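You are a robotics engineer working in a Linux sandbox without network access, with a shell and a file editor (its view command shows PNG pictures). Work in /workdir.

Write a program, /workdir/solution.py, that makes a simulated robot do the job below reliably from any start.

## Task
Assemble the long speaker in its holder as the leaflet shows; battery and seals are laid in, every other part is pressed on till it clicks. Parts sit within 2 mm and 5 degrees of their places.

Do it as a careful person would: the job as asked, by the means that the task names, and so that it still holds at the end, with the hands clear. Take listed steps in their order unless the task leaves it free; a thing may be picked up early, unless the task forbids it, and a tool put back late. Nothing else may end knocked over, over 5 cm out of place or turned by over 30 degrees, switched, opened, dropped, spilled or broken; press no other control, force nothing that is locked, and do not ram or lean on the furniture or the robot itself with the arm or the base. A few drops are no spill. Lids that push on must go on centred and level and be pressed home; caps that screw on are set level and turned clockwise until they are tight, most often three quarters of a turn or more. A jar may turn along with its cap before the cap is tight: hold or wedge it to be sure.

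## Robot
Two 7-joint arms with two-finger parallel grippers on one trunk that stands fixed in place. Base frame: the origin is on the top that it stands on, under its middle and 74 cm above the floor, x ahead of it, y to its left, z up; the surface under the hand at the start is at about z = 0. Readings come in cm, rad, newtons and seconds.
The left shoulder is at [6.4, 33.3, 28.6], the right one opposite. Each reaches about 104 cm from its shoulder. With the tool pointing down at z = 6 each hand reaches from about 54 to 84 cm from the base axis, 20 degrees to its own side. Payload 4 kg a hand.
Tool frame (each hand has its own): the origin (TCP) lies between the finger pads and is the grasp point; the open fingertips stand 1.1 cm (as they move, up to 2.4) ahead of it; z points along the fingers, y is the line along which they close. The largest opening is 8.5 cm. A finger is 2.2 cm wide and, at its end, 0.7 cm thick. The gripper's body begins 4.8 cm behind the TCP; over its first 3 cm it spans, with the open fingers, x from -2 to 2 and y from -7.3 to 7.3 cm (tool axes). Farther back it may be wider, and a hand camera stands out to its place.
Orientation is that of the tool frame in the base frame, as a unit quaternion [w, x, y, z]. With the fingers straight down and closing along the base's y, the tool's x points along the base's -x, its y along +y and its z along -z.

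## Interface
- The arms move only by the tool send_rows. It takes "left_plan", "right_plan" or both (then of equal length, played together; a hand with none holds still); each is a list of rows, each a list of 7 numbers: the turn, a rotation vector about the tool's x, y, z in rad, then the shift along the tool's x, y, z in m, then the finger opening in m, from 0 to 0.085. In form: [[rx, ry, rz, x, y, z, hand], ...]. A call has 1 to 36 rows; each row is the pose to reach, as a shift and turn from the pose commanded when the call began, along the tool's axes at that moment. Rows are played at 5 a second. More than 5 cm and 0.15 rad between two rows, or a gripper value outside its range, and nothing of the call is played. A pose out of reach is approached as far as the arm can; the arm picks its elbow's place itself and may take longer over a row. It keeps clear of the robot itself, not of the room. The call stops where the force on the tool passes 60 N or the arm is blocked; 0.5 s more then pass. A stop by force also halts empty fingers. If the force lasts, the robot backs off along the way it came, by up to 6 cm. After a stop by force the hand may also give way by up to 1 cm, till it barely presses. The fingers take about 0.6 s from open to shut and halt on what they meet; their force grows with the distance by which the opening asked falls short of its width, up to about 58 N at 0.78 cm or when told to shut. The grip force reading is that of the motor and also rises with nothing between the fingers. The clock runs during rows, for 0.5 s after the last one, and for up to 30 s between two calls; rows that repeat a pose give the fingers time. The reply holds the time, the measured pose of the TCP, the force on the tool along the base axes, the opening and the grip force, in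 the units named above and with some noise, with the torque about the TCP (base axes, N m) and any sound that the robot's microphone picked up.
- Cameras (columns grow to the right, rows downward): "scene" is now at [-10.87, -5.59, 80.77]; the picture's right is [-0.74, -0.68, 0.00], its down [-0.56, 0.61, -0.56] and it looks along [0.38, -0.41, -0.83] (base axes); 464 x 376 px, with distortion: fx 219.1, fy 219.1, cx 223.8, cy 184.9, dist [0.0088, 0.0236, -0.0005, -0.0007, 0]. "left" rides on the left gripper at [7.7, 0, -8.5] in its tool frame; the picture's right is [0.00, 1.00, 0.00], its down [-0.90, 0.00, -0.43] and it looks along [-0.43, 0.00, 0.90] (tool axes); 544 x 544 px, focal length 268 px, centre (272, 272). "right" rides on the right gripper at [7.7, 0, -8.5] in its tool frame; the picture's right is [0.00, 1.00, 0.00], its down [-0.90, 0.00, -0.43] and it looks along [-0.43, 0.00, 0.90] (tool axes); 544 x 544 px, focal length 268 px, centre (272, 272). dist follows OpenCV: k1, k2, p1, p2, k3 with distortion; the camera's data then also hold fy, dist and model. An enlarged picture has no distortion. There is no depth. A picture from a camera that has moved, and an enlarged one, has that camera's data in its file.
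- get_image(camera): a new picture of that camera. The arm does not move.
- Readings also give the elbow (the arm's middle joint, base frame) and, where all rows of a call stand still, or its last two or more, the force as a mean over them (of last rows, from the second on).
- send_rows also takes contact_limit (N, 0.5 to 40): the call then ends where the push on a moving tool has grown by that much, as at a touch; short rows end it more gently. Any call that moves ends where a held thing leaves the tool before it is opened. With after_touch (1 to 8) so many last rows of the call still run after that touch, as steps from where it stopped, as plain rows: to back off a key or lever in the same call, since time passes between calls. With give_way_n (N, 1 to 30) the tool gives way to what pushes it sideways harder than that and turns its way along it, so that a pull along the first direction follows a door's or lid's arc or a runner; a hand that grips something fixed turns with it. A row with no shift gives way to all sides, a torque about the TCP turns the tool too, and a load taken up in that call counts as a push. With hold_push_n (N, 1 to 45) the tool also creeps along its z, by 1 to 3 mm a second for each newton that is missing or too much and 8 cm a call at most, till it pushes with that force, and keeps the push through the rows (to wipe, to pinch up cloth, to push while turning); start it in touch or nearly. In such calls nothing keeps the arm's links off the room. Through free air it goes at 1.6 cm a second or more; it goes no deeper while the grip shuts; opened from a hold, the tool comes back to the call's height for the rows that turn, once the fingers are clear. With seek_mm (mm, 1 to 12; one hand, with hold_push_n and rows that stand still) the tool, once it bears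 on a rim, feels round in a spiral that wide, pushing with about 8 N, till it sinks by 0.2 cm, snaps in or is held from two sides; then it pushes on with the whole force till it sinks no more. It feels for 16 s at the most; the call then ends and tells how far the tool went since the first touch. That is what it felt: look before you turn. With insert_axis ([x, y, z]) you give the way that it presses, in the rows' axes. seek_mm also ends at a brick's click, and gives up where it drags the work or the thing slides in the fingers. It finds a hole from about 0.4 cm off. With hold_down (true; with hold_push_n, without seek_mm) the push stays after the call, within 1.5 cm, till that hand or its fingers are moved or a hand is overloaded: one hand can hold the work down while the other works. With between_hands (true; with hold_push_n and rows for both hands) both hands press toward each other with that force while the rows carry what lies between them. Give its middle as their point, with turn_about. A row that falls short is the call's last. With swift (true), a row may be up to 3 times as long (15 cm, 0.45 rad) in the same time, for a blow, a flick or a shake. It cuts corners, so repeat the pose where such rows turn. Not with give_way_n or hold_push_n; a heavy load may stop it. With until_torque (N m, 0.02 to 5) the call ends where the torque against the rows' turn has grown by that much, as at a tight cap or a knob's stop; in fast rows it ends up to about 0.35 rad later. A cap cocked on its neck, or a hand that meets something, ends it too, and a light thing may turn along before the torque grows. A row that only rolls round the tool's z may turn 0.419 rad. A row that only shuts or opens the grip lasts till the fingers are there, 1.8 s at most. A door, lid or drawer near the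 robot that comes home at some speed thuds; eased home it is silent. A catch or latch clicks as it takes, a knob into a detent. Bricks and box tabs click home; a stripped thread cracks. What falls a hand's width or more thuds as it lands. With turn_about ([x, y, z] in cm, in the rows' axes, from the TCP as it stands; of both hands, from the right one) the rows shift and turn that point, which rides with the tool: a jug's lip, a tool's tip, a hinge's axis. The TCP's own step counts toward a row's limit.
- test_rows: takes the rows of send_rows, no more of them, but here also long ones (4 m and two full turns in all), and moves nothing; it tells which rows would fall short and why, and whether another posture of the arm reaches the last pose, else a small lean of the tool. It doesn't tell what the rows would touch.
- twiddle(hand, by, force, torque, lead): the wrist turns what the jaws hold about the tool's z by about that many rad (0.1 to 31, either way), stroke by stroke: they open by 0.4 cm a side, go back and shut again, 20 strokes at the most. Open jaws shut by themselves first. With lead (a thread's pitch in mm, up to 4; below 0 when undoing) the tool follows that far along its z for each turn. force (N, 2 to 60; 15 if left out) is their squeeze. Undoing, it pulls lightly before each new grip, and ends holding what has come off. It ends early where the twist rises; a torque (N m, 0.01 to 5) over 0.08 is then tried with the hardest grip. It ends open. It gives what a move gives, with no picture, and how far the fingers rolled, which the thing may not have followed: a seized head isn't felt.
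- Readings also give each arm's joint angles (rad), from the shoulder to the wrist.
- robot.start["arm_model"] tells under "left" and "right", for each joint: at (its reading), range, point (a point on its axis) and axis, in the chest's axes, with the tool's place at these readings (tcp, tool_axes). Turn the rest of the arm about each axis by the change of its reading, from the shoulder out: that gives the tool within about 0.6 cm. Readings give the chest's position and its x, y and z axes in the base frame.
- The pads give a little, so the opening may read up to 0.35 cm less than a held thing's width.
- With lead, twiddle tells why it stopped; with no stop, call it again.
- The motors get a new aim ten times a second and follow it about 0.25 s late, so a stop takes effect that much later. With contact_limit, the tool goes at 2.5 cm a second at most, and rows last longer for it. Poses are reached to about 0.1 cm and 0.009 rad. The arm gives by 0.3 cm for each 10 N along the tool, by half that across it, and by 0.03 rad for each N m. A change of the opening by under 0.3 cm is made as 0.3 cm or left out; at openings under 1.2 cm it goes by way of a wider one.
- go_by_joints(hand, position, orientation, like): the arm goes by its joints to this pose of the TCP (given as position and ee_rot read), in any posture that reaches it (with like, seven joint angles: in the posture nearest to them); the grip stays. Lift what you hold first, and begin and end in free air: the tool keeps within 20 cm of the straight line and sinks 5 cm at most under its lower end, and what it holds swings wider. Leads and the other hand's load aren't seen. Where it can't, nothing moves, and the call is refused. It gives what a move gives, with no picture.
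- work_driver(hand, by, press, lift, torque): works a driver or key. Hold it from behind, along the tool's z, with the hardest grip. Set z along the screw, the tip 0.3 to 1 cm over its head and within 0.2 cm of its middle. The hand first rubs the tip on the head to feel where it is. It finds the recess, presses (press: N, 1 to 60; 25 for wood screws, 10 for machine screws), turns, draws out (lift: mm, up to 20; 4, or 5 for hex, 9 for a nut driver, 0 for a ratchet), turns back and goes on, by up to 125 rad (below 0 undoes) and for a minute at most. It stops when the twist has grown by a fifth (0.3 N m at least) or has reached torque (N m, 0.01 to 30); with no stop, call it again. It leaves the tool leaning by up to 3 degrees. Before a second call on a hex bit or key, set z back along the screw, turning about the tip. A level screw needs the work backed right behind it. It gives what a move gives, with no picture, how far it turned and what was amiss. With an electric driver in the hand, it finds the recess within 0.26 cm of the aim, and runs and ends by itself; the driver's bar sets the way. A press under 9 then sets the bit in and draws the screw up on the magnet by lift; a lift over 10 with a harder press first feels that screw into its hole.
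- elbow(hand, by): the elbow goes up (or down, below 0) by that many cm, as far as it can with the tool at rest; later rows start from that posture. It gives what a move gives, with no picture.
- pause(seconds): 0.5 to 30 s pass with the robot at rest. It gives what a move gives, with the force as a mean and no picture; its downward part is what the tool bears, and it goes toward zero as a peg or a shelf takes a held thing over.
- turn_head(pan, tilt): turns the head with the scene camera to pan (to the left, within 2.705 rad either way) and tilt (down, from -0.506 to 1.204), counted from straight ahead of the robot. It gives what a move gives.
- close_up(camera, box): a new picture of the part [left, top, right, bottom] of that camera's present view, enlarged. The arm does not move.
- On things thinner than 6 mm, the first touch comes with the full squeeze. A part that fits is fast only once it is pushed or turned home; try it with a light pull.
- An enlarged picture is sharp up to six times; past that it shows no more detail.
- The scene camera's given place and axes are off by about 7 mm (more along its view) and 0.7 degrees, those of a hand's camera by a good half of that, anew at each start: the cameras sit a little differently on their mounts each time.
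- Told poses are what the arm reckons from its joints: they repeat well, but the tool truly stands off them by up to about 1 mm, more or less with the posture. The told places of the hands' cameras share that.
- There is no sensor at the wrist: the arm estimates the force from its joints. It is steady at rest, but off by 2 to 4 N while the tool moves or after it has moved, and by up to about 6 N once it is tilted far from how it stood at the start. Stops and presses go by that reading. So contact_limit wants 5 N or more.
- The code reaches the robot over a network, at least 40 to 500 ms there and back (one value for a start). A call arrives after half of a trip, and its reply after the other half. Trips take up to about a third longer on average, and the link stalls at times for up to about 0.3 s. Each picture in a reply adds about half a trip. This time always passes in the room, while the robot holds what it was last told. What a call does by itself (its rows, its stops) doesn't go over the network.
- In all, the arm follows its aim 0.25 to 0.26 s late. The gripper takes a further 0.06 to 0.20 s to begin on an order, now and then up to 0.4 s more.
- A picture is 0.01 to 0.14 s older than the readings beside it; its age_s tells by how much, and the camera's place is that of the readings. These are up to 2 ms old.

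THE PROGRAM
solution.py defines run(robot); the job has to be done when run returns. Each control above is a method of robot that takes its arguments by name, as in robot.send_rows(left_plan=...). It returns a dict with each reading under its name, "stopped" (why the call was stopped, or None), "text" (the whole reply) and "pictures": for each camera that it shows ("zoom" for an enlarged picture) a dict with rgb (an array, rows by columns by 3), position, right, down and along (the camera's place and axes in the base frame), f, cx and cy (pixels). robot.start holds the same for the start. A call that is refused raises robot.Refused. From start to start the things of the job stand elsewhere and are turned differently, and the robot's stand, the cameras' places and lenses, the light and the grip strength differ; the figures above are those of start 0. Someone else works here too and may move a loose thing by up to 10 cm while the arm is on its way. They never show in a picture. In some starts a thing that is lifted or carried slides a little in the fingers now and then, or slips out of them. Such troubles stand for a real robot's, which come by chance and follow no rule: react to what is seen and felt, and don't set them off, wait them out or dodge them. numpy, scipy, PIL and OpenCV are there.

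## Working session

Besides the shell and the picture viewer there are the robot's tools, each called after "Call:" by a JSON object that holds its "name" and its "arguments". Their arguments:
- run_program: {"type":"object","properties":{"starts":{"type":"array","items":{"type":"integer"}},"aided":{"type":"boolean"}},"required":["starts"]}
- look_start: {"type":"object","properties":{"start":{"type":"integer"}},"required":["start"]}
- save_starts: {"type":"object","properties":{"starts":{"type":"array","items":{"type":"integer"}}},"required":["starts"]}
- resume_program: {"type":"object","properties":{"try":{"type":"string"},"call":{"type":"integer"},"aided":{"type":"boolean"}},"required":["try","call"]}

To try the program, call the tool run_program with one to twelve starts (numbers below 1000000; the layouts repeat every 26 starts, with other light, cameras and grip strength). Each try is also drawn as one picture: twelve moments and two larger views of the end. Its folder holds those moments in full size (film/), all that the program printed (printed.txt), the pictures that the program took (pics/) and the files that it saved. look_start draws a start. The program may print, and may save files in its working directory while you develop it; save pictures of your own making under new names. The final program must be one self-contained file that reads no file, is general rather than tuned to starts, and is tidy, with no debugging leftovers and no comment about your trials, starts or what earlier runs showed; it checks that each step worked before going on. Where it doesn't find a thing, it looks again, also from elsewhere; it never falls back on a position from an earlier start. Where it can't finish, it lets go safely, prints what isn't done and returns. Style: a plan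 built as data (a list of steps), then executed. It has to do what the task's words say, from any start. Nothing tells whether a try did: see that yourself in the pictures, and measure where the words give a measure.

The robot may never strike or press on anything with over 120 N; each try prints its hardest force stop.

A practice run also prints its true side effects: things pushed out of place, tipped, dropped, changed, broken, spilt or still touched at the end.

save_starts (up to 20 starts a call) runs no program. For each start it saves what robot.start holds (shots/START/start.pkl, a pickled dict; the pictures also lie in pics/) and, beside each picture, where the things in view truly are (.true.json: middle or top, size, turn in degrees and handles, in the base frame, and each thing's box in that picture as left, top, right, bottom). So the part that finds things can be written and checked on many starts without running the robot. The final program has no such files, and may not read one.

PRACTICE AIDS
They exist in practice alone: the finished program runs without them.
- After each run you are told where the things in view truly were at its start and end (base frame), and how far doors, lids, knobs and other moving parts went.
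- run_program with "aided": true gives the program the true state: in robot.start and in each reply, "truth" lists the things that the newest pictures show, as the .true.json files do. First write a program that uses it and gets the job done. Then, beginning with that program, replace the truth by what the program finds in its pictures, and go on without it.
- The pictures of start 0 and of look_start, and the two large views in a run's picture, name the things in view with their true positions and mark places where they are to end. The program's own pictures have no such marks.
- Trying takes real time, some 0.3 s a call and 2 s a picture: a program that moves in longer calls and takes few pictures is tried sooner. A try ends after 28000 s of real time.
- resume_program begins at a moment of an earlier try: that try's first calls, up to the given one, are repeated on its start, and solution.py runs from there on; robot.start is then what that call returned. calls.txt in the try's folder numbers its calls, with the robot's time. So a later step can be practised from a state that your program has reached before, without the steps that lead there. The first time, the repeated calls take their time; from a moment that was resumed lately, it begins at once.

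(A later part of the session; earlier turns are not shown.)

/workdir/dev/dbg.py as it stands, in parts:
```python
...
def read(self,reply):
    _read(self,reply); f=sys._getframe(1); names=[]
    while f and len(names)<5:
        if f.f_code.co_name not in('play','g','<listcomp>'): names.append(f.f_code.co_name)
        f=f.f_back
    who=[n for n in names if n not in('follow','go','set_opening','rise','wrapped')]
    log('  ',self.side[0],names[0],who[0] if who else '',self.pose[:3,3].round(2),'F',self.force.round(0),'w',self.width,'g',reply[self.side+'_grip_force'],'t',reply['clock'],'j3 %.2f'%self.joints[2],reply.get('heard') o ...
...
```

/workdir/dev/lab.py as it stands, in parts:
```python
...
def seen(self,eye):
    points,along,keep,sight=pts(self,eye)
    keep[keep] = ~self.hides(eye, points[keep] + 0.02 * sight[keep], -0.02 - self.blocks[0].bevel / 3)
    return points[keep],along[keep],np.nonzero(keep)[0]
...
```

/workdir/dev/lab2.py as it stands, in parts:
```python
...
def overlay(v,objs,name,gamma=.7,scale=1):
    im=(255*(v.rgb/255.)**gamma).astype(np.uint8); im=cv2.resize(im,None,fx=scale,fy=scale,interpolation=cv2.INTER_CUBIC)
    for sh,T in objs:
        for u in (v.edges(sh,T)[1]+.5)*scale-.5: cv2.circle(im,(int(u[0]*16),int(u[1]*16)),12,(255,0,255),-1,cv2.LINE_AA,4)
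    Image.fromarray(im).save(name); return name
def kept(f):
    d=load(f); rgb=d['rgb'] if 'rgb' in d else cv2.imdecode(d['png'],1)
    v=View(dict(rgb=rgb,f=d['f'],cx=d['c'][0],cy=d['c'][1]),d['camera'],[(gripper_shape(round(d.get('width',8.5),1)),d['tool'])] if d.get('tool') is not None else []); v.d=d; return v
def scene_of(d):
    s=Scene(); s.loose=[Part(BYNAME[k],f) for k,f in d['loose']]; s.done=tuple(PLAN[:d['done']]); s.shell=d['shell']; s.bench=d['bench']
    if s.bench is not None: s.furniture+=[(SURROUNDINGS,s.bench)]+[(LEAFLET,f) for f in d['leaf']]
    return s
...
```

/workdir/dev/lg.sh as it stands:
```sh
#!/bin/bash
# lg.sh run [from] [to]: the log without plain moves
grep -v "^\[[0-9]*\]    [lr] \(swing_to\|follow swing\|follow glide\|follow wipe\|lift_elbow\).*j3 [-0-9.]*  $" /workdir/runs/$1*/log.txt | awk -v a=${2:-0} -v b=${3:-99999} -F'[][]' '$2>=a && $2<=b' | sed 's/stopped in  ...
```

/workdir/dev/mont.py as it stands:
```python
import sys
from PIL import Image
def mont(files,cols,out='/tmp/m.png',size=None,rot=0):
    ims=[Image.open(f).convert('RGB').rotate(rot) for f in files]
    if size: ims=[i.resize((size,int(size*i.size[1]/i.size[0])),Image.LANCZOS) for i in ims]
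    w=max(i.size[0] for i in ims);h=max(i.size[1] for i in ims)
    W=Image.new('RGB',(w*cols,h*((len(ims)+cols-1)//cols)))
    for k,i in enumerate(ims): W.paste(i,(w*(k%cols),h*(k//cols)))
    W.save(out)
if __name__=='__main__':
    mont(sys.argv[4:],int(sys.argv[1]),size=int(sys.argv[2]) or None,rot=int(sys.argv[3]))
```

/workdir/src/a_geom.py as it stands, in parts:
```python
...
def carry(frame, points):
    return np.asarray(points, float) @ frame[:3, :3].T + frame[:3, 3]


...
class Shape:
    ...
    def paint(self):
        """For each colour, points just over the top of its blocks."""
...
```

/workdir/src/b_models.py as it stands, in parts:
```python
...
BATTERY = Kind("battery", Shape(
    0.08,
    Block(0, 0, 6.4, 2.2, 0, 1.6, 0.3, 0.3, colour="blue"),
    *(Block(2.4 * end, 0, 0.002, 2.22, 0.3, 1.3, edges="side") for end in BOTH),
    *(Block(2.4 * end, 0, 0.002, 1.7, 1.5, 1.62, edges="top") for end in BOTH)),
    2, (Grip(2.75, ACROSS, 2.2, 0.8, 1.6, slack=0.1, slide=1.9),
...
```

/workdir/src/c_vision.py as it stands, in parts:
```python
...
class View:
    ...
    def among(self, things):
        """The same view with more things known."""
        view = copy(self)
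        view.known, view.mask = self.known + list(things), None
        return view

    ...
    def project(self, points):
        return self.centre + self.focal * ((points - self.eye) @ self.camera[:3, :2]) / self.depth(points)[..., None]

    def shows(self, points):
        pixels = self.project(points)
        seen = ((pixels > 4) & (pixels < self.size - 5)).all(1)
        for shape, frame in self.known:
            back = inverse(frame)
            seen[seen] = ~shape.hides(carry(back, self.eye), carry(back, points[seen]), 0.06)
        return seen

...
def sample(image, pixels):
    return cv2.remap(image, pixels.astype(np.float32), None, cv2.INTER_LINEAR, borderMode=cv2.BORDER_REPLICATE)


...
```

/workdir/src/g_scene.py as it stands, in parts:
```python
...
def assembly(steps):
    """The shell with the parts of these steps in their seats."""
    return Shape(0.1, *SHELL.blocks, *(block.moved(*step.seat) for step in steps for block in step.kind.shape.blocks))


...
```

```bash
cd /workdir && dev/lg.sh 044_start38 60 300 | grep -v "zoom\|seen" | cut -c1-150 | head -170
```

```text
[60] r follow let_go [ 29.01 -39.7 4.54] F [2. 6. 0.] w 2.28 g 0.0 t 116.8 j3 0.43 
[61] r set_opening let_go [ 29.02 -39.98 4.53] F [ 1. 0. -1.] w 1.64 g 0.1 t 117.9 j3 0.42 
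[62] r follow let_go [ 29.05 -39.9 8.56] F [ 0. -0. -2.] w 1.64 g 0.0 t 120.3 j3 0.55 
[66] r follow press_home [ 28.41 -35.08 6.47] F [ 1. 0. -1.] w 0.0 g 31.9 t 131.5 j3 0.01 
[67] r follow press_home [ 28.35 -35.13 5.25] F [ 0. 1. -1.] w 0.0 g 31.9 t 134.3 j3 0.01 TOUCH
[68] r press press [ 28.36 -35.13 5.23] F [-2. 1. 11.] w 0.0 g 35.1 t 135.3 j3 0.01 
[69] r press press [ 28.35 -35.13 5.25] F [-1. -0. -1.] w 0.0 g 31.4 t 136.3 j3 0.01 
[70] r follow press_home [ 28.36 -35.07 6.22] F [-0. 0. -2.] w 0.0 g 31.7 t 137.2 j3 0.01 
[71] r follow press_home [ 28.33 -35.06 9.75] F [ 1. 1. -1.] w 0.0 g 31.6 t 138.6 j3 0.02 
[72] r set_opening sight_seat [ 28.33 -35.05 9.74] F [ 1. 0. -1.] w 8.48 g 0.1 t 140.1 j3 0.02 
[73] FIND 025_sight_shell_shell match 0.74 [ 0.035 0.298 -0.029 -0.002 0.001 0.002] at [ 28.9 -40.03 -0.03] -90
[74] FIND 026_sight_seat_battery match 0.77 [ 0.001 -0.051 -0.009 -0.008 -0.005 -0.001] at [ 28.84 -35.04 1.17] -90
[74] SEAT aside 0.05 above 0.01
[74] PERFORM battery clip real 220
[74] INSTALL battery clip
[74] INSPECT clip [ 25. -56.7 0. ] right lean -5 flip False grip 0 w 1.4
[78] LOCATE 027_inspect_clip match 0.72 [-0.379 0.138 0.001 -0.001 -0.001 0.004] at [ 25.36 -56.57 0. ] -146
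[79] r follow take [ 25.34 -56.63 4.32] F [-0. -1. -2.] w 2.16 g 0.0 t 150.2 j3 -0.02 
[80] r follow take [ 25.44 -56.6 3.45] F [ 1. -0. -0.] w 2.16 g 0.0 t 151.6 j3 -0.02 
[81] r set_opening take [ 25.38 -56.64 3.55] F [ 0. -0. 2.] w 1.4 g 21.6 t 152.7 j3 -0.03 
[82] FIT sight_held match 0.59 [ 0.011 -0.003 -0.016 -0.004 0.007 0.031]
[82] FIND 028_sight_held_clip match 0.68 [-0.003 -0.106 -0.128 -0.044 0.021 0.031] at [ 25.3 -56.48 -0.13] -144
[83] r follow take [ 25.45 -56.65 4.98] F [ 0. -0. -0.] w 1.4 g 20.5 t 154.3 j3 -0.03 
[87] FIT sight_held match 0.63 [-0.023 0.003 0.041 0.021 0.027 0.003]
[87] FIND 029_sight_held_clip match 0.64 [-0.02 0.03 0.074 0.024 0.027 0.005] at [ 28.59 -36.34 5.96] -90
[88] FIND 030_sight_shell_shell match 0.73 [ 0.03 0.271 -0.031 -0.003 0. 0.003] at [ 28.87 -40.03 -0.03] -90
[88] LOWER [ 28.97 -36.32 5.41]
[89] r follow lower [ 29.05 -36.39 9.47] F [-0. -2. 0.] w 1.4 g 20.6 t 164.4 j3 0.21 
[90] r follow lower [ 28.94 -36.33 7.65] F [ 0. -0. -0.] w 1.4 g 20.3 t 165.8 j3 0.19 
[91] r follow lower [ 28.97 -36.34 7.44] F [ 0. -0. -1.] w 0.84 g 0.0 t 166.5 j3 0.18 the held thing left the tool
[91] TROUBLE it is not between the fingers
[91] RECOVER 
[92] r set_opening free_hand [ 28.96 -36.34 7.43] F [ 0. -0. -1.] w 1.12 g 0.0 t 167.5 j3 0.18 
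[93] r follow free_hand [ 28.94 -36.34 11.95] F [ 0. -2. -1.] w 1.12 g 0.1 t 169.9 j3 0.24 
[94] r set_opening sight_seat [ 28.94 -36.34 11.92] F [ 0. -2. -1.] w 8.53 g 0.1 t 171.5 j3 0.24 
[95] FIND 031_sight_shell_shell match 0.75 [ 0.032 0.29 -0.033 -0.002 0.001 0.002] at [ 28.89 -40.03 -0.03] -90
[96] FIND 032_sight_seat_clip match 0.24 [ 0.228 -0.213 0.161 0.072 0.011 -0.01 ] at [ 28.67 -36.66 2.03] -90
[96] SEAT aside inf above inf
[102] ROUND 033_round right [ 33. -33. 38.]
[103] IDENT 034_identify_clip1 match 0.58 at [ 28.88 -37.38 2.82] -138 tilt 3
[104] IDENT 035_identify_clip match 0.55 at [ 33.09 -49.87 0.85] 0 tilt 5
[105] IDENT 036_identify_clip3 match 0.39 at [ 27.71 -20.12 0. ] 99 tilt 0
[106] IDENT 037_identify_clip1 match 0.35 at [ 27.15 -47.63 0.65] 1 tilt 7
[107] IDENT 038_identify_clip3 match 0.47 at [ 26.14 -29.16 0.59] -90 tilt 6
[108] IDENT 039_identify_clip3 match 0.60 at [ 24.97 -29.16 1.47] 0 tilt 8
[108] INSTALL battery clip
[108] INSPECT clip3 [ 25. -29.2 1.5] right lean -10 flip True grip 6 w 1.4
[112] LOCATE 040_inspect_clip3 match 0.02 [ 0.197 0.215 -0.213 0.065 0.056 0.007] at [ 25.14 -28.96 1.22] 0
[112] IDENT 041_identify_clip3 match 0.29 at [ 27.11 -29.81 1.32] 93 tilt 1
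[112] TROUBLE it is no longer where it was
[112] RECOVER 
[113] r set_opening free_hand [ 25.15 -28.86 10.97] F [-0. 0. -1.] w 4.16 g 0.1 t 230.9 j3 -0.03 
[114] r follow free_hand [ 25.13 -28.85 15.45] F [-0. 0. -1.] w 4.16 g 0.2 t 233.5 j3 -0.03 
[121] ROUND 042_round right [ 33. -33. 38.]
[122] IDENT 043_identify_clip1 match 0.59 at [ 28.88 -37.38 2.82] -138 tilt 3
[123] IDENT 044_identify_clip match 0.56 at [ 33.08 -49.93 0.76] 0 tilt 4
[124] IDENT 045_identify_clip3 match 0.45 at [ 32.52 -36.3 0.84] 177 tilt 14
[125] IDENT 046_identify_clip3 match 0.38 at [ 27.71 -20.13 0. ] 99 tilt 0
[126] IDENT 047_identify_clip match 0.58 at [ 33.11 -50.12 0.42] 0 tilt 4
[127] IDENT 048_identify_clip match 0.34 at [ 32.85 -29.92 1.41] 0 tilt 5
[127] INSTALL battery clip
[127] INSPECT clip1 [ 28.9 -37.4 2.8] left lean 30 flip True grip 14 w 0.3
[133] FIND 049_calibrate_fingers match 0.79 [-0.159 0.094 -0.265 -0.001 0.001 0.001] at [-0.16 0.09 -0.26] 0
[133] FIND 050_calibrate_fingers match 0.79 [-0. 0. 0.002 -0. 0.001 0. ] at [-0.16 0.09 -0.26] 0
[141] LOCATE 051_inspect_clip1 match 0.51 [-0.334 -0.22 0.225 -0.026 -0.008 -0.006] at [ 28.97 -37. 3.06] -138
[141] IDENT 052_identify_clip3 match 0.42 at [ 28.55 -36.28 1.13] 42 tilt 5
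[142] l follow take [ 29.12 -35.36 7.72] F [-1. 2. -0.] w 0.99 g 0.0 t 310.5 j3 -0.06 
[143] l follow take [ 29.07 -35.3 6.67] F [-1. -0. 2.] w 0.99 g 0.2 t 311.9 j3 -0.06 
[144] l set_opening take [ 29.08 -35.3 6.68] F [-1. -0. 2.] w 0.0 g 34.4 t 313.0 j3 -0.06 
[144] TROUBLE it is not between the fingers
[144] RECOVER 
[145] l set_opening free_hand [ 29.08 -35.3 6.67] F [-1. -0. 2.] w 0.2 g 0.1 t 314.4 j3 -0.06 
[146] l follow free_hand [ 29.06 -35.23 11.1 ] F [-0. 2. -1.] w 0.2 g 0.1 t 317.7 j3 -0.06 
[147] l set_opening sight_seat [ 29.08 -35.23 11.1 ] F [-0. 2. -1.] w 8.53 g 0.2 t 319.4 j3 -0.06 
[148] FIND 053_sight_shell_shell match 0.66 [-0.077 0.425 -0.076 -0.001 0.001 -0.002] at [ 29.03 -39.92 -0.08] -90
[149] FIND 054_sight_seat_clip match 0.32 [ 0.287 -0.198 -0.077 0.01 0.017 0.013] at [ 28.83 -36.61 1.75] -89
[149] SEAT aside inf above inf
[162] ROUND 055_round right [ 33. -33. 38.]
[163] IDENT 056_identify_clip1 match 0.59 at [ 28.88 -37.38 2.86] -138 tilt 3
[164] IDENT 057_identify_clip match 0.54 at [ 33.08 -49.97 0.71] 0 tilt 4
[165] IDENT 058_identify_clip1 match 0.36 at [ 32.48 -31.11 0.79] -107 tilt 7
[166] IDENT 059_identify_clip3 match 0.44 at [ 27.71 -20.14 0. ] 99 tilt 0
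[167] IDENT 060_identify_clip match 0.20 at [ 24.92 -36.72 0.75] 0 tilt 7
[168] IDENT 061_identify_clip1 match 0.54 at [ 26.9 -32.54 2.59] 180 tilt 9
[168] INSTALL battery clip
[168] INSPECT clip1 [ 28.9 -37.4 2.9] right lean 30 flip True grip 14 w 0.3
[172] LOCATE 062_inspect_clip1 match 0.58 [-0.197 -0.132 0.03 -0.007 -0.036 -0.001] at [ 28.93 -37.15 2.9 ] -138
[172] IDENT 063_identify_clip3 match 0.62 at [ 28.53 -36.49 3.5 ] -138 tilt 5
[173] r follow take [ 29.05 -35.24 7.51] F [ 0. -1. -1.] w 1.04 g 0.1 t 398.1 j3 -0.12 
[174] r follow take [ 29.04 -35.29 6.4 ] F [ 0. -1. 0.] w 1.04 g 0.0 t 399.4 j3 -0.19 
[175] r set_opening take [ 29.14 -35.31 6.41] F [ 0. -1. 0.] w 0.0 g 33.0 t 400.6 j3 -0.19 
[175] TROUBLE it is not between the fingers
[175] RECOVER 
[176] r set_opening free_hand [ 29.14 -35.31 6.4 ] F [ 1. -1. 0.] w 0.2 g 0.1 t 401.8 j3 -0.19 
[177] r follow free_hand [ 29.14 -35.29 10.89] F [ 0. 1. -1.] w 0.2 g 0.1 t 404.1 j3 -0.20 
[184] ROUND 064_round right [ 33. -33. 38.]
[185] IDENT 065_identify_clip1 match 0.58 at [ 28.57 -37.72 2.81] -143 tilt 3
[186] IDENT 066_identify_clip match 0.58 at [ 33.09 -50.02 0.61] 0 tilt 4
[187] IDENT 067_identify_clip3 match 0.43 at [ 27.71 -20.17 0. ] -81 tilt 0
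[188] IDENT 068_identify_clip match 0.32 at [ 32.87 -29.95 1.12] 0 tilt 5
[189] IDENT 069_identify_clip2 match 0.39 at [ 32.59 -36.26 1.12] 89 tilt 12
[190] IDENT 070_identify_clip match 0.57 at [ 33.09 -50.07 0.53] 0 tilt 4
[190] INSTALL battery clip
[190] INSPECT clip1 [ 28.6 -37.7 2.8] right lean 20 flip True grip 6 w 2.9
[194] LOCATE 071_inspect_clip1 match 0.62 [-0.195 -0.195 -0.018 -0.009 -0.031 -0.003] at [ 28.61 -37.45 2.8 ] -143
[194] IDENT 072_identify_clip1 match 0.62 at [ 28.61 -37.45 2.8 ] -143 tilt 1
[195] r follow take [ 29.24 -36.97 7.3 ] F [ 0. -0. -1.] w 3.64 g 0.0 t 477.3 j3 -0.05 
[196] r follow take [ 29.25 -36.98 6.45] F [ 0. -1. 6.] w 3.64 g 0.3 t 478.6 j3 -0.05 
[197] r set_opening take [ 29.25 -36.98 6.36] F [ 2. -0. 2.] w 2.88 g 20.8 t 480.0 j3 -0.06 
[198] FIT sight_held match 0.34 [-0.08 0.038 -0.013 -0. 0. -0.003]
[198] FIND 073_sight_held_clip1 match 0.64 [ 0.181 0.039 0.013 -0.001 0.005 -0.003] at [ 28.48 -37.59 2.81] -143
[198] TROUBLE it has slid in the fingers
[198] RECOVER 
[199] r follow free_hand [ 29.28 -37.02 10.84] F [ 0. 0. -1.] w 2.88 g 21.1 t 483.0 j3 -0.02 
[199] LAY_DOWN [ 36.6 -24. 0. ] tilt 0
[207] r follow lay_down [ 36.59 -25.04 4.44] F [ 0. 0. -1.] w 2.88 g 20.1 t 509.5 j3 0.40 
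[208] r follow lay_down [ 36.64 -25.11 3.54] F [ 1. -1. -2.] w 2.88 g 20.5 t 511.9 j3 0.42 TOUCH
[209] r set_opening lay_down [ 36.57 -25.03 3.54] F [ 2. 1. -2.] w 3.88 g 0.0 t 513.1 j3 0.42 
[210] r follow lay_down [ 36.59 -25.01 8.06] F [ 2. 1. -2.] w 3.88 g 0.1 t 514.4 j3 0.41 
[217] ROUND 074_round right [ 33. -33. 38.]
[217] INSTALL battery clip
[217] INSPECT clip1 [ 36.6 -24. 0. ] right lean 0 flip True grip 0 w 2.9
[222] LOCATE 075_inspect_clip1 match 0.55 [-0.009 0.033 -0.001 0. 0.002 0.002] at [ 36.61 -24.05 -0. ] 90
[223] r follow take [ 36.63 -24.05 4.25] F [ 2. 1. -0.] w 3.6 g 0.1 t 542.2 j3 0.03 
[224] r follow take [ 36.55 -24.03 2.49] F [ 1. -1. -1.] w 3.6 g 0.1 t 544.0 j3 0.01 
[225] r set_opening take [ 36.55 -24.03 2.49] F [ 1. -1. -1.] w 2.88 g 21.5 t 545.3 j3 0.01 
[226] FIT sight_held match 0.59 [ 0.049 0.078 0.028 -0.001 -0.006 0.004]
[226] FIND 076_sight_held_clip1 match 0.62 [ 0.078 0.081 0.06 -0.001 -0.016 0.006] at [ 36.53 -23.98 0.06] 91
[227] r follow take [ 36.55 -24.03 4.03] F [ 2. 1. -1.] w 2.88 g 21.9 t 546.7 j3 -0.01 
[227] LAY_DOWN [ 17.2 -16. 1.1] tilt 68
[233] TROUBLE the right hand did not arrive: it fell short
[233] RECOVER 
[234] r follow free_hand [ 35.77 -16.09 17.85] F [ 3. -1. -1.] w 2.88 g 21.3 t 576.6 j3 1.25 
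[234] LAY_DOWN [ 36.6 -24. 0. ] tilt 0
[242] r follow lay_down [ 36.53 -24.01 3.31] F [ 2. -0. -1.] w 2.88 g 21.9 t 599.1 j3 -0.53 
[243] r follow lay_down [ 36.59 -24. 2.49] F [ 0. 0. -0.] w 2.88 g 22.3 t 601.5 j3 -0.50 TOUCH
[244] r set_opening lay_down [ 36.59 -24.01 2.48] F [ 0. 0. -1.] w 3.92 g 0.2 t 602.6 j3 -0.50 
[245] r follow lay_down [ 36.59 -24. 6.95] F [ 1. 0. -2.] w 3.92 g 0.0 t 604.0 j3 -0.66 
[252] ROUND 077_round right [ 33. -33. 38.]
[252] INSTALL battery clip
[252] INSPECT clip1 [ 36.6 -24. 0. ] right lean 0 flip True grip 1 w 2.9
[257] LOCATE 078_inspect_clip1 match 0.66 [-0.064 -0.019 -0.001 0. 0.003 -0.003] at [ 36.53 -24.02 -0. ] 0
[258] r follow take [ 35.95 -24. 4.27] F [ 1. -1. -3.] w 3.64 g 0.0 t 637.7 j3 -0.02 
[259] r follow take [ 35.92 -23.98 2.47] F [ 0. 0. -0.] w 3.64 g 0.1 t 639.4 j3 -0.02 
[260] r set_opening take [ 35.92 -23.98 2.48] F [ 0. 0. -0.] w 2.88 g 22.0 t 640.8 j3 -0.02 
[261] FIT sight_held match 0.64 [ 0.046 0.05 0.027 0.001 -0.009 0.005]
[261] FIND 079_sight_held_clip1 match 0.67 [ 0.06 0.051 0.028 0.001 -0.024 0.003] at [ 36.59 -23.97 0.03] 0
[262] r follow take [ 35.93 -23.98 3.97] F [ 1. 1. -1.] w 2.88 g 21.6 t 642.2 j3 -0.02 
[262] LAY_DOWN [ 17.2 -16. 1.6] tilt 68
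[272] TROUBLE the right hand did not arrive: it fell short
[272] RECOVER 
[273] r follow free_hand [ 35.61 -16.28 18.93] F [ 3. -0. -1.] w 2.88 g 21.4 t 680.0 j3 1.16 
[273] LAY_DOWN [ 36.6 -24. 0. ] tilt 0
[281] r follow lay_down [ 35.98 -23.96 3.39] F [ 2. -0. 0.] w 2.88 g 21.9 t 702.3 j3 -0.55 
[282] r follow lay_down [ 35.97 -23.94 2.53] F [ 0. -0. -0.] w 2.88 g 21.2 t 704.7 j3 -0.51 TOUCH
[283] r set_opening lay_down [ 35.97 -23.95 2.52] F [ 0. -0. -1.] w 3.92 g 0.2 t 705.8 j3 -0.51 
[284] r follow lay_down [ 36.05 -23.97 7.06] F [ 1. 0. -2.] w 3.92 g 0.1 t 707.2 j3 -0.67 
[291] ROUND 080_round right [ 33. -33. 38.]
[291] INSTALL battery clip
[291] INSPECT clip1 [ 36.6 -23.9 0. ] right lean 0 flip True grip 2 w 2.9
[296] LOCATE 081_inspect_clip1 match 0.65 [-0.018 -0.047 -0.003 -0. 0.003 -0.002] at [ 36.56 -23.98 -0. ] 0
[297] r follow take [ 37.12 -24.02 4.28] F [ 1. 1. -2.] w 3.64 g 0.1 t 741.3 j3 -0.01 
[298] r follow take [ 37.2 -23.99 2.51] F [ 1. -1. -1.] w 3.64 g 0.1 t 743.0 j3 -0.00 
[299] r set_opening take [ 37.22 -23.98 2.52] F [ 1. -1. -1.] w 2.88 g 21.8 t 744.2 j3 -0.01 
[300] FIT sight_held match 0.57 [ 0.052 -0.001 0.028 -0. -0. 0.004]
[300] FIND 082_sight_held_clip1 match 0.58 [ 0.102 0.001 0.112 -0.001 0.014 0.006] at [ 36.66 -23.98 0.11] 0
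```

```bash
cd /workdir && grep "^\[22[7-9]\]\|^\[23[0-4]\]" runs/044_start38/log.txt | cut -c1-170; cd runs/044_start38; python ../../dev/mont.py 4 400 0 034_*.jpg 035_*.jpg 039_*.jpg 051_*.jpg 062_*.jpg 063_*.jpg 071_*.jpg 073_*.jpg; cd ../..; dev/lg.sh 044_start37 60 110 | grep -v "zoom\|seen" | cut -c1-150 | head -70
```

```text
[227]    r follow take [ 36.55 -24.03   4.03] F [ 2.  1. -1.] w 2.88 g 21.9 t 546.7 j3 -0.01  
[227] LAY_DOWN [ 17.2 -16.    1.1] tilt 68
[228]    r follow glide [ 36.01 -16.02   9.06] F [ 1. -0. -1.] w 2.88 g 21.9 t 564.3 j3 0.23  
[229]    r follow glide [ 36.03 -15.98  12.62] F [ 1.  0. -0.] w 2.88 g 22.2 t 567.5 j3 0.58  
[230]    r lift_elbow lift_elbow [ 36.   -16.    12.61] F [ 1. -0. -1.] w 2.88 g 22.5 t 568.9 j3 0.29  
[231]    r follow glide [ 36.02 -16.    15.04] F [ 1. -0. -1.] w 2.88 g 21.1 t 572.3 j3 0.81  
[232]    r lift_elbow lift_elbow [ 36.03 -16.01  15.05] F [ 1. -0. -1.] w 2.88 g 22.1 t 573.1 j3 0.81  
[233]    r follow glide [ 35.93 -16.11  17.42] F [ 3. -1. -1.] w 2.88 g 22.1 t 575.7 j3 1.25  
[233] TROUBLE the right hand did not arrive: it fell short
[233] RECOVER 
[234]    r follow free_hand [ 35.77 -16.09  17.85] F [ 3. -1. -1.] w 2.88 g 21.3 t 576.6 j3 1.25  
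[234] LAY_DOWN [ 36.6 -24.    0. ] tilt 0
[60] r set_opening sight_seat [ 28.36 -35.07 9.77] F [ 2. -0. -2.] w 8.47 g 0.0 t 139.0 j3 -0.02 
[61] FIND 023_sight_shell_shell match 0.76 [ 0.068 0.128 -0.057 -0.002 0.001 0.001] at [ 28.92 -40.08 -0.06] -90
[62] FIND 024_sight_seat_battery match 0.75 [-0.04 -0.067 -0.001 -0.02 0.001 -0.005] at [ 28.85 -35.04 1.15] -90
[62] SEAT aside 0.09 above 0.02
[62] PERFORM battery clip real 196
[62] INSTALL battery clip
[62] INSPECT clip [ 20.8 -52.1 0. ] right lean -5 flip False grip 0 w 1.4
[66] LOCATE 025_inspect_clip match 0.71 [-0.05 0.224 -0.024 -0.002 0. -0.001] at [ 21.07 -52.09 -0.02] -103
[67] r follow take [ 21.1 -52.13 4.31] F [-1. -2. 0.] w 2.13 g 0.0 t 150.8 j3 -0.04 
[68] r follow take [ 21.11 -52.17 3.52] F [-1. -2. 2.] w 2.13 g 0.1 t 152.5 j3 -0.05 
[69] r set_opening take [ 21.16 -52.18 3.82] F [-1. -1. 2.] w 0.84 g 0.0 t 154.5 j3 -0.04 the held thing left the tool
[69] TROUBLE it is not between the fingers
[69] RECOVER 
[70] r set_opening free_hand [ 21.16 -52.17 3.8 ] F [-1. -1. 4.] w 1.16 g 0.1 t 155.8 j3 -0.04 
[71] r follow free_hand [ 21.17 -52.21 8.32] F [-0. -1. -2.] w 1.16 g 0.0 t 158.6 j3 -0.03 
[78] ROUND 026_round right [ 23. -54. 38.]
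[79] IDENT 027_identify_clip match 0.80 at [ 20.9 -52.22 0. ] 79 tilt 0
[79] INSTALL battery clip
[79] INSPECT clip [ 20.9 -52.2 0. ] right lean 5 flip False grip 0 w 1.4
[83] LOCATE 028_inspect_clip match 0.74 [ 0.067 -0.26 0.022 -0.002 -0. -0.002] at [ 21.16 -52.2 0.02] 79
[83] IDENT 029_identify_clip match 0.75 at [ 21.16 -52.2 0.03] 79 tilt 0
[84] r follow take [ 21.24 -52.19 4.38] F [-1. 2. -0.] w 2.17 g 0.1 t 206.8 j3 -0.07 
[85] r follow take [ 21.25 -52.19 3.47] F [-0. 1. 0.] w 2.17 g 0.1 t 208.4 j3 -0.07 
[86] r set_opening take [ 21.26 -52.17 3.52] F [-0. 1. 1.] w 1.41 g 19.5 t 210.0 j3 -0.07 
[87] FIT sight_held match 0.63 [ 0.042 -0.014 0.023 -0.009 0.004 0.007]
[87] FIND 030_sight_held_clip match 0.73 [ 0.023 -0.122 -0.108 -0.037 0.017 0.004] at [ 21.29 -52.2 -0.11] 79
[88] r follow take [ 21.31 -52.21 5. ] F [ 0. -0. -2.] w 1.41 g 19.6 t 212.3 j3 -0.08 
[90] FIT sight_held match 0.80 [-0.022 -0.064 0.016 -0.033 0.022 -0.005]
[90] FIND 031_sight_held_clip match 0.80 [-0.02 -0.103 0.011 -0.115 0.019 -0.002] at [ 28.87 -36.45 5.8 ] 90
[91] FIND 032_sight_shell_shell match 0.76 [ 0.041 0.312 -0.073 0.002 0. 0.001] at [ 29.1 -40.05 -0.07] -90
[91] LOWER [ 29.29 -36.51 5.34]
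[92] r follow lower [ 29.26 -36.52 9.29] F [-1. -1. 0.] w 1.41 g 19.8 t 221.0 j3 -0.09 
[93] r follow lower [ 29.23 -36.52 7.54] F [-0. -0. 2.] w 1.41 g 19.5 t 222.6 j3 -0.17 
[94] r follow lower [ 29.35 -36.56 5.54] F [-1. -1. 2.] w 1.41 g 19.7 t 226.9 j3 -0.19 TOUCH
[95] r press press [ 29.39 -36.53 5.49] F [ 0. -2. -1.] w 0.84 g 0.0 t 228.3 j3 -0.19 the force on the tool passed its limit at 63 N (the readings are
[95] TROUBLE it is not between the fingers
[95] RECOVER 
[96] r set_opening free_hand [ 29.35 -36.59 5.5 ] F [ 1. -2. -1.] w 1.16 g 0.0 t 229.6 j3 -0.19 
[97] r follow free_hand [ 29.31 -36.63 10.02] F [-0. 1. -3.] w 1.16 g 0.2 t 232.2 j3 -0.26 
[98] r set_opening sight_seat [ 29.3 -36.63 9.98] F [-1. 1. -3.] w 8.51 g 0.0 t 234.1 j3 -0.26 
[99] FIND 033_sight_shell_shell match 0.79 [-0.035 0.323 -0.083 0. 0.001 0.003] at [ 29.11 -39.98 -0.08] -90
[100] FIND 034_sight_seat_clip match 0.40 [ 0.278 0.115 -0.023 -0.134 0.007 -0.002] at [ 29.22 -36.66 1.8 ] -90
[100] SEAT aside inf above inf
[107] ROUND 035_round right [ 33. -33. 38.]
[108] IDENT 036_identify_clip3 match 0.65 at [ 27.26 -32.17 1.1 ] -1 tilt 8
[108] INSTALL battery clip
[108] TROUBLE no hand can take it from where it lies
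[108] RECOVER 
[109] r set_opening free_hand [ 33. -32.98 37.95] F [ 2. -1. -1.] w 8.51 g 0.0 t 278.4 j3 -0.04 
[110] r follow free_hand [ 33. -32.95 42.47] F [ 0. -1. -1.] w 8.51 g 0.1 t 281.1 j3 -0.04 
```

View /tmp/m.png

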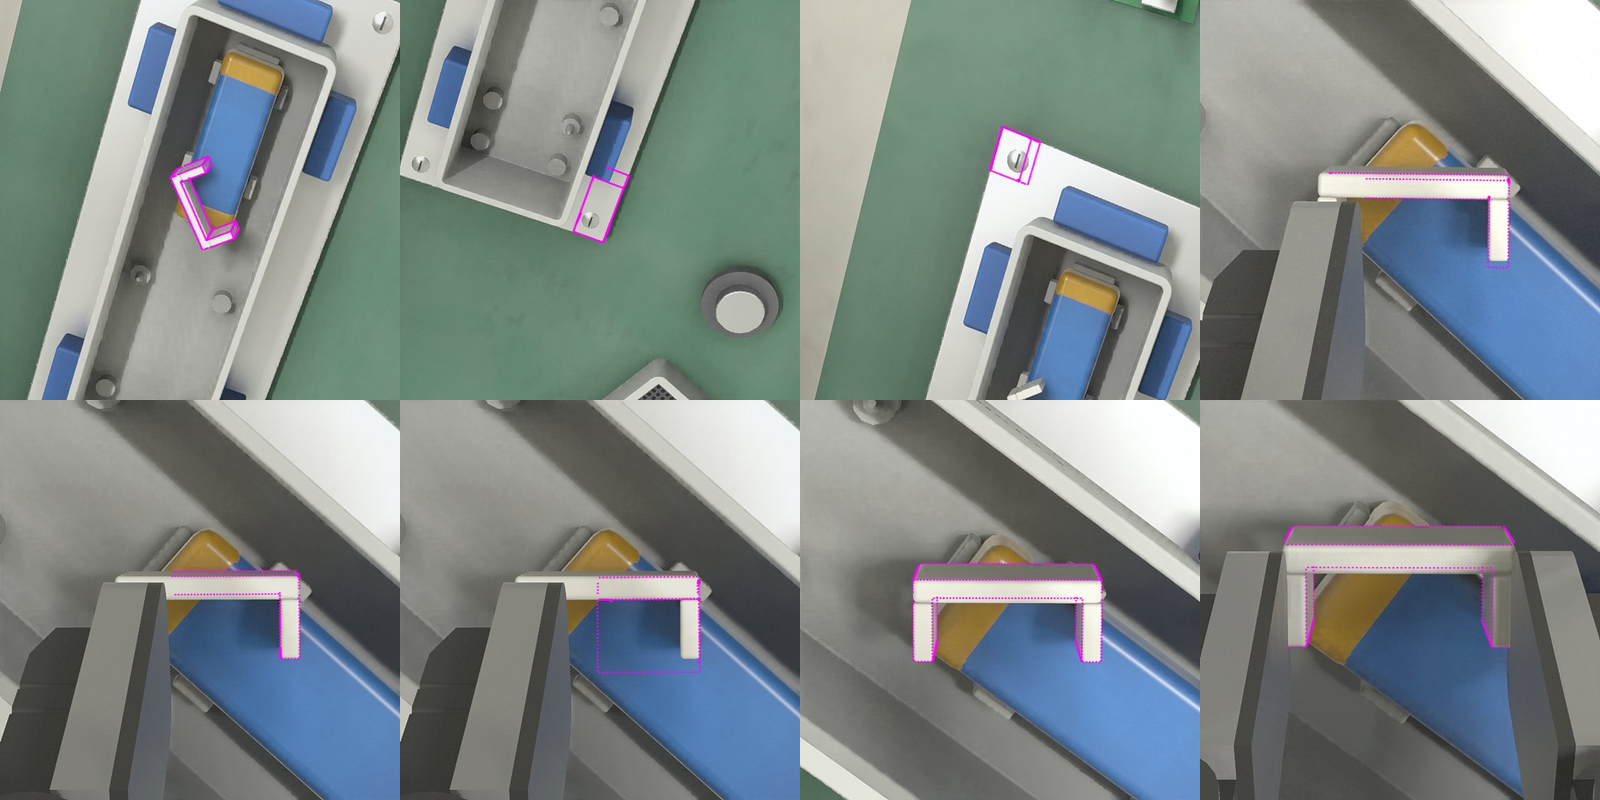

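```bash
cd /workdir && for r in runs/03[4-9]* runs/04*; do [ -f $r/log.txt ] || continue; n=$(grep -c "set_opening take" $r/log.txt); echo "== $r picks $n"; awk '/PERFORM/{p=$3" "$4} /set_opening take/{t0=$0; sub(/.* t /,"",t0); split(t0,a," "); tt=a[1]} /    [lr] /{last=$0} /TROUBLE.*(between the fingers|slid)/{s=last; t=s; sub(/.* t /,"",t); split(t,b," "); gsub(/  +/," ",s); print p, "dt", b[1]-tt, substr(s,1,60), $3,$4,$5,$6}' $r/log.txt; done 2>&1 | head -80
```

```text
== runs/034_start26 picks 2
battery clip dt 28.7 [72] l follow swing [ 28.51 -36.43 9.5 ] F [-3. -1. -0.] w 1 it has slid in
== runs/035_start27 picks 2
battery clip dt 3.9 [111] l follow glide [ 20.97 -30.45 6.43] F [-0. 0. -1.] w 0 it is not between
== runs/035_start28 picks 2
battery real dt 3.7 [98] l follow glide [ 22.76 -30.8 9.35] F [1. 1. 2.] w 1.81  it is not between
== runs/037_start29 picks 3
battery clip dt 4.7 [115] r follow glide [ 26.53 -26.22 11.05] F [-2. -0. 1.] w  it is not between
== runs/037_start30 picks 14
module real dt 0 [144] l set_opening take [ 19.24 -29.11 2.67] F [0. 1. 1.] w it is not between
first seal dt 0 [250] r set_opening take [ 22.49 -57.34 2.77] F [-1. -0. 4.] it is not between
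first seal dt 0 [267] r set_opening take [ 22.44 -57.41 2.78] F [-0. 0. 6.]  it is not between
first seal dt 0 [284] r set_opening take [ 24.47 -60.34 2.82] F [-1. 1. 3.]  it has slid in
first seal dt 0 [306] r set_opening take [ 25.3 -61.97 2.77] F [-1. -2. 1.]  it has slid in
first seal dt 0 [397] l set_opening take [ 27.12 -33. 8.34] F [-1. -2. 3.] w it is not between
== runs/037_start31 picks 18
first seal dt 0 [213] l set_opening take [ 19.03 -30.36 2.93] F [0. 1. 2.] w it is not between
first seal dt 0 [229] l set_opening take [ 18.07 -28.23 2.94] F [ 2. -0. 4.] it is not between
first seal dt 0 [245] l set_opening take [ 18.41 -31.17 2.94] F [1. 0. 4.] w it is not between
first seal dt 0 [264] l set_opening take [ 19.53 -26.57 2.89] F [1. 0. 4.] w it is not between
second seal dt 0 [305] l set_opening take [ 7.62 -8.34 2.89] F [ 1. -0. 5.] w it is not between
second seal dt 0 [321] l set_opening take [ 7.44 -7.05 2.89] F [ 2. -1. 4.] w it is not between
second seal dt 0 [337] l set_opening take [ 4.87 -9.85 3. ] F [3. 2. 6.] w 0. it is not between
second seal dt 0 [353] l set_opening take [ 5.96 -10.22 2.84] F [1. 2. 2.] w  it has slid in
second seal dt 0 [404] l set_opening take [ 19.06 -14.65 8.35] F [0. 0. 1.] w it is not between
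second seal dt 0 [426] r set_opening take [ 20.68 -11.97 8.28] F [-0. 2. -2.] it is not between
== runs/037_start32 picks 2
battery clip dt 15.3 [66] r follow lower [18.99 -6.58 9.26] F [-0. 1. -0.] w 0.84 it is not between
== runs/038_start31 picks 1
== runs/039_start31 picks 1
== runs/040_start31 picks 9
== runs/041_start29 picks 1
battery clip dt 1.8 [172] r follow take [ 31.98 -40.72 7.21] F [-6. 1. -3.] w 1. it is not between
== runs/042_start29 picks 3
== runs/043_start32 picks 0
== runs/044_start33 picks 14
== runs/044_start34 picks 2
== runs/044_start35 picks 1
== runs/044_start36 picks 17
battery clip dt 0 [112] r set_opening take [ 28.84 -23.79 3.74] F [ 0. -3. 9.] it is not between
board real dt 14.5 [179] r follow glide [ 28.8 -45.15 9.41] F [-1. 0. 2.] w 1.5 it has slid in
first seal dt 6.2 [322] r follow glide [ 44.83 -56.8 5.49] F [-0. -0. 0.] w 0. it is not between
second driver dt 4.2 [465] r follow glide [ 17.52 -52.99 8.32] F [-0. 0. 0.] w 3. it is not between
bass disc dt 5.7 [518] r follow glide [ 26.05 -52.61 11.01] F [-1. 3. -0.] w  it is not between
== runs/044_start37 picks 3
battery clip dt 0 [69] r set_opening take [ 21.16 -52.18 3.82] F [-1. -1. 2.]  it is not between
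battery clip dt 18.3 [95] r press press [ 29.39 -36.53 5.49] F [ 0. -2. -1.] w 0. it is not between
== runs/044_start38 picks 10
battery clip dt 13.8 [91] r follow lower [ 28.97 -36.34 7.44] F [ 0. -0. -1.] w 0 it is not between
battery clip dt 0 [144] l set_opening take [ 29.08 -35.3 6.68] F [-1. -0. 2.]  it is not between
battery clip dt 0 [175] r set_opening take [ 29.14 -35.31 6.41] F [ 0. -1. 0.] it is not between
battery clip dt 0 [197] r set_opening take [ 29.25 -36.98 6.36] F [ 2. -0. 2.] it has slid in
```

```bash
cd /workdir && for r in runs/037_* runs/044_*; do grep -A4 "LOWER" $r/log.txt | awk '/LOWER/{g=$0; gsub(/[][]/," ",g); split(g,a," "); gz=a[5]} /TOUCH/{s=$0; gsub(/[][]/," ",s); split(s,b," "); printf "%.2f ", b[7]-gz}'; echo " $r"; done; dev/lg.sh 044_start36 505 600 | grep -v "zoom\|seen" | cut -c1-150 | head -50
```

```text
0.04  runs/037_start29
0.12 0.99 0.16 0.20 0.10  runs/037_start30
0.08 0.16 0.16 0.17 0.15  runs/037_start31
0.10  runs/037_start32
0.00 0.18 0.16 0.46 0.16 0.00 0.00 0.15 0.15 0.16 0.13 0.58 0.21  runs/044_start33
0.06  runs/044_start34
0.08  runs/044_start35
0.01 0.15 0.18 0.19 0.14 -0.01 0.02 0.15 0.10  runs/044_start36
0.14 0.20  runs/044_start37
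0.00  runs/044_start38
[505] r press press [ 29.03 -42.65 8.54] F [-3. 3. 23.] w 3.33 g 4.1 t 1243.8 j3 0.01 snap 
[506] r press press [ 28.98 -42.6 8.57] F [-1. 2. 0.] w 3.29 g 0.0 t 1245.0 j3 0.01 
[507] r follow press_home [ 29.01 -42.61 9.58] F [-1. 1. -2.] w 3.29 g 0.0 t 1246.3 j3 0.01 
[508] r follow press_home [ 28.95 -42.65 13.1 ] F [-1. 1. -1.] w 3.29 g 0.0 t 1248.0 j3 0.02 
[508] PERFORM bass disc real 1432
[508] INSTALL bass disc
[508] INSPECT bass_disc [ 24.4 -60.5 0. ] right lean 0 flip False grip 0 w 2.2
[512] LOCATE 099_inspect_bass_disc match 0.62 [-0.15 -0.201 -0.03 0.001 -0. 0. ] at [ 24.63 -60.6 -0.03] 105
[513] r follow take [ 24.64 -60.58 4.53] F [-2. 1. -0.] w 2.89 g 0.2 t 1268.8 j3 -0.04 
[514] r follow take [ 24.53 -60.62 3.43] F [-1. 1. -1.] w 2.89 g 0.0 t 1270.4 j3 -0.03 
[515] r set_opening take [ 24.64 -60.62 3.48] F [1. 2. 2.] w 2.18 g 28.7 t 1271.8 j3 -0.03 
[516] FIT sight_held match 0.63 [-0.016 -0. -0.05 0.003 -0. -0. ]
[516] FIND 100_sight_held_bass_disc match 0.64 [-0.016 -0.029 -0.089 -0. -0.001 -0. ] at [ 24.66 -60.61 -0.09] 105
[517] r follow take [ 24.59 -60.67 4.94] F [-0. -2. -2.] w 2.18 g 28.5 t 1274.2 j3 -0.04 
[518] r follow glide [ 26.05 -52.61 11.01] F [-1. 3. -0.] w 1.78 g 0.1 t 1277.5 j3 0.04 the held thing left the tool
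[518] TROUBLE it is not between the fingers
[518] RECOVER 
[519] r set_opening free_hand [ 26.05 -52.58 11.02] F [-1. 3. -0.] w 2.07 g 0.1 t 1278.8 j3 0.04 
[520] r follow free_hand [ 26.03 -52.56 15.53] F [-2. -1. -2.] w 2.07 g 0.0 t 1281.5 j3 0.04 
[527] ROUND 101_round right [ 23. -54. 38.]
[528] IDENT 102_identify_bass_disc1 match 0.72 at [ 24.48 -53.09 -0.02] 0 tilt 0
[528] INSTALL bass disc
[528] INSPECT bass_disc1 [ 24.5 -53.1 0. ] right lean -30 flip True grip 0 w 3.6
[532] LOCATE 103_inspect_bass_disc1 match 0.48 [-0.066 0.206 -0.027 -0.001 0.001 0. ] at [ 24.69 -53.13 -0.03] -120
[532] IDENT 104_identify_bass_disc1 match 0.48 at [ 24.69 -53.13 -0.04] 0 tilt 0
[533] r follow take [ 24.37 -53.71 4.65] F [-0. 2. 1.] w 4.33 g 0.0 t 1320.3 j3 0.03 
[534] r follow take [ 24.38 -53.71 2.66] F [-2. -2. -0.] w 4.33 g 0.2 t 1322.3 j3 0.04 
[535] r set_opening take [ 24.38 -53.72 2.67] F [-2. -2. -0.] w 3.59 g 27.8 t 1324.2 j3 0.04 
[536] FIT sight_held match 0.44 [ 0.019 0.023 -0.03 -0.003 0.008 -0.004]
[536] FIND 105_sight_held_bass_disc1 match 0.67 [-0.143 -0.03 -0.027 -0.023 0.057 -0.017] at [ 24.73 -53. -0.03] -121
[537] r follow take [ 24.24 -53.71 4.17] F [1. 2. 1.] w 3.59 g 27.3 t 1326.2 j3 0.03 
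[537] LAY_DOWN [ 29. -59.1 1.9] tilt 98
[543] r follow lay_down [ 28.31 -61.82 3.09] F [-1. 2. 3.] w 3.59 g 27.2 t 1346.2 j3 0.17 
[544] r follow lay_down [ 28.42 -61.76 2.21] F [-0. 2. 3.] w 3.59 g 27.4 t 1349.1 j3 0.17 TOUCH
[545] r set_opening lay_down [ 28.42 -61.76 2.2 ] F [-0. 2. 3.] w 4.55 g 0.2 t 1350.7 j3 0.17 
[546] r follow lay_down [ 28.37 -61.74 6.72] F [-1. 3. 1.] w 4.55 g 0.0 t 1352.5 j3 0.18 
[554] ROUND 106_round right [ 29. -62. 38.]
[555] IDENT 107_identify_bass_disc match 0.19 at [ 29.23 -43.8 6.33] 0 tilt 7
[556] IDENT 108_identify_bass_disc match 0.23 at [ 32.79 -50.66 0.6 ] 0 tilt 8
[562] ROUND 109_round right [ 28. -48. 38.]
[563] IDENT 110_identify_bass_disc match 0.13 at [ 32. -46.13 5.51] 0 tilt 2
[564] IDENT 111_identify_bass_disc1 match 0.19 at [ 29.29 -42.79 4.8 ] 0 tilt 5
[570] ROUND 112_round right [ 19. -67. 38.]
[571] IDENT 113_identify_bass_disc match 0.24 at [ 25.04 -50.76 0.85] 0 tilt 7
[572] IDENT 114_identify_bass_disc match 0.21 at [ 28.62 -43.87 6.32] 0 tilt 8
[573] IDENT 115_identify_bass_disc match 0.21 at [ 28.51 -35.24 5.86] 0 tilt 11
[574] IDENT 116_identify_bass_disc1 match 0.19 at [ 55.69 -61.42 0. ] 0 tilt 0
[581] ROUND 117_round right [ 28. -18. 38.]
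[582] IDENT 118_identify_bass_disc1 match 0.39 at [ 29.61 -60.4 0. ] 0 tilt 0
[583] IDENT 119_identify_bass_disc match 0.17 at [ 29.39 -42.66 5.23] 0 tilt 5
```

```bash
cd /workdir && cat > dev/t22.py <<'E'
exec(open('/workdir/dev/lab2.py').read())
fs=[]
for pat in ['044_start33/*inspect_knob.pkl','044_start33/*inspect_button.pkl','044_start33/*sight_held_knob.pkl','044_start36/*inspect_bass_disc*.pkl','044_start36/118*.pkl','044_start34/026*.pkl']:
    for f in sorted(glob.glob('/workdir/runs/'+pat))[:2]:
        v=kept(f); n=f'/tmp/k{len(fs)}.png'; overlay(v,[],n,.55); fs.append(n)
print(len(fs)); os.system('python dev/mont.py 4 400 0 '+' '.join(fs))
v=kept('/workdir/runs/044_start34/026_sight_seat_battery.pkl'); fr=v.d['frame']; sh=BATTERY.shape
for colour,points in sh.paint.items():
    points=carry(fr,points); seen=v.shows(points); print(seen.mean(),np.median(sample(v.rgb,v.project(points[None,seen]))[0],axis=0))
s=scene_of(v.d['state']); v2=v.among([(assembly(s.done),s.shell)]); print(v2.shows(points).mean())
E
python dev/t22.py
```

```text
8
1.0 [117. 135. 176.]
1.0
```

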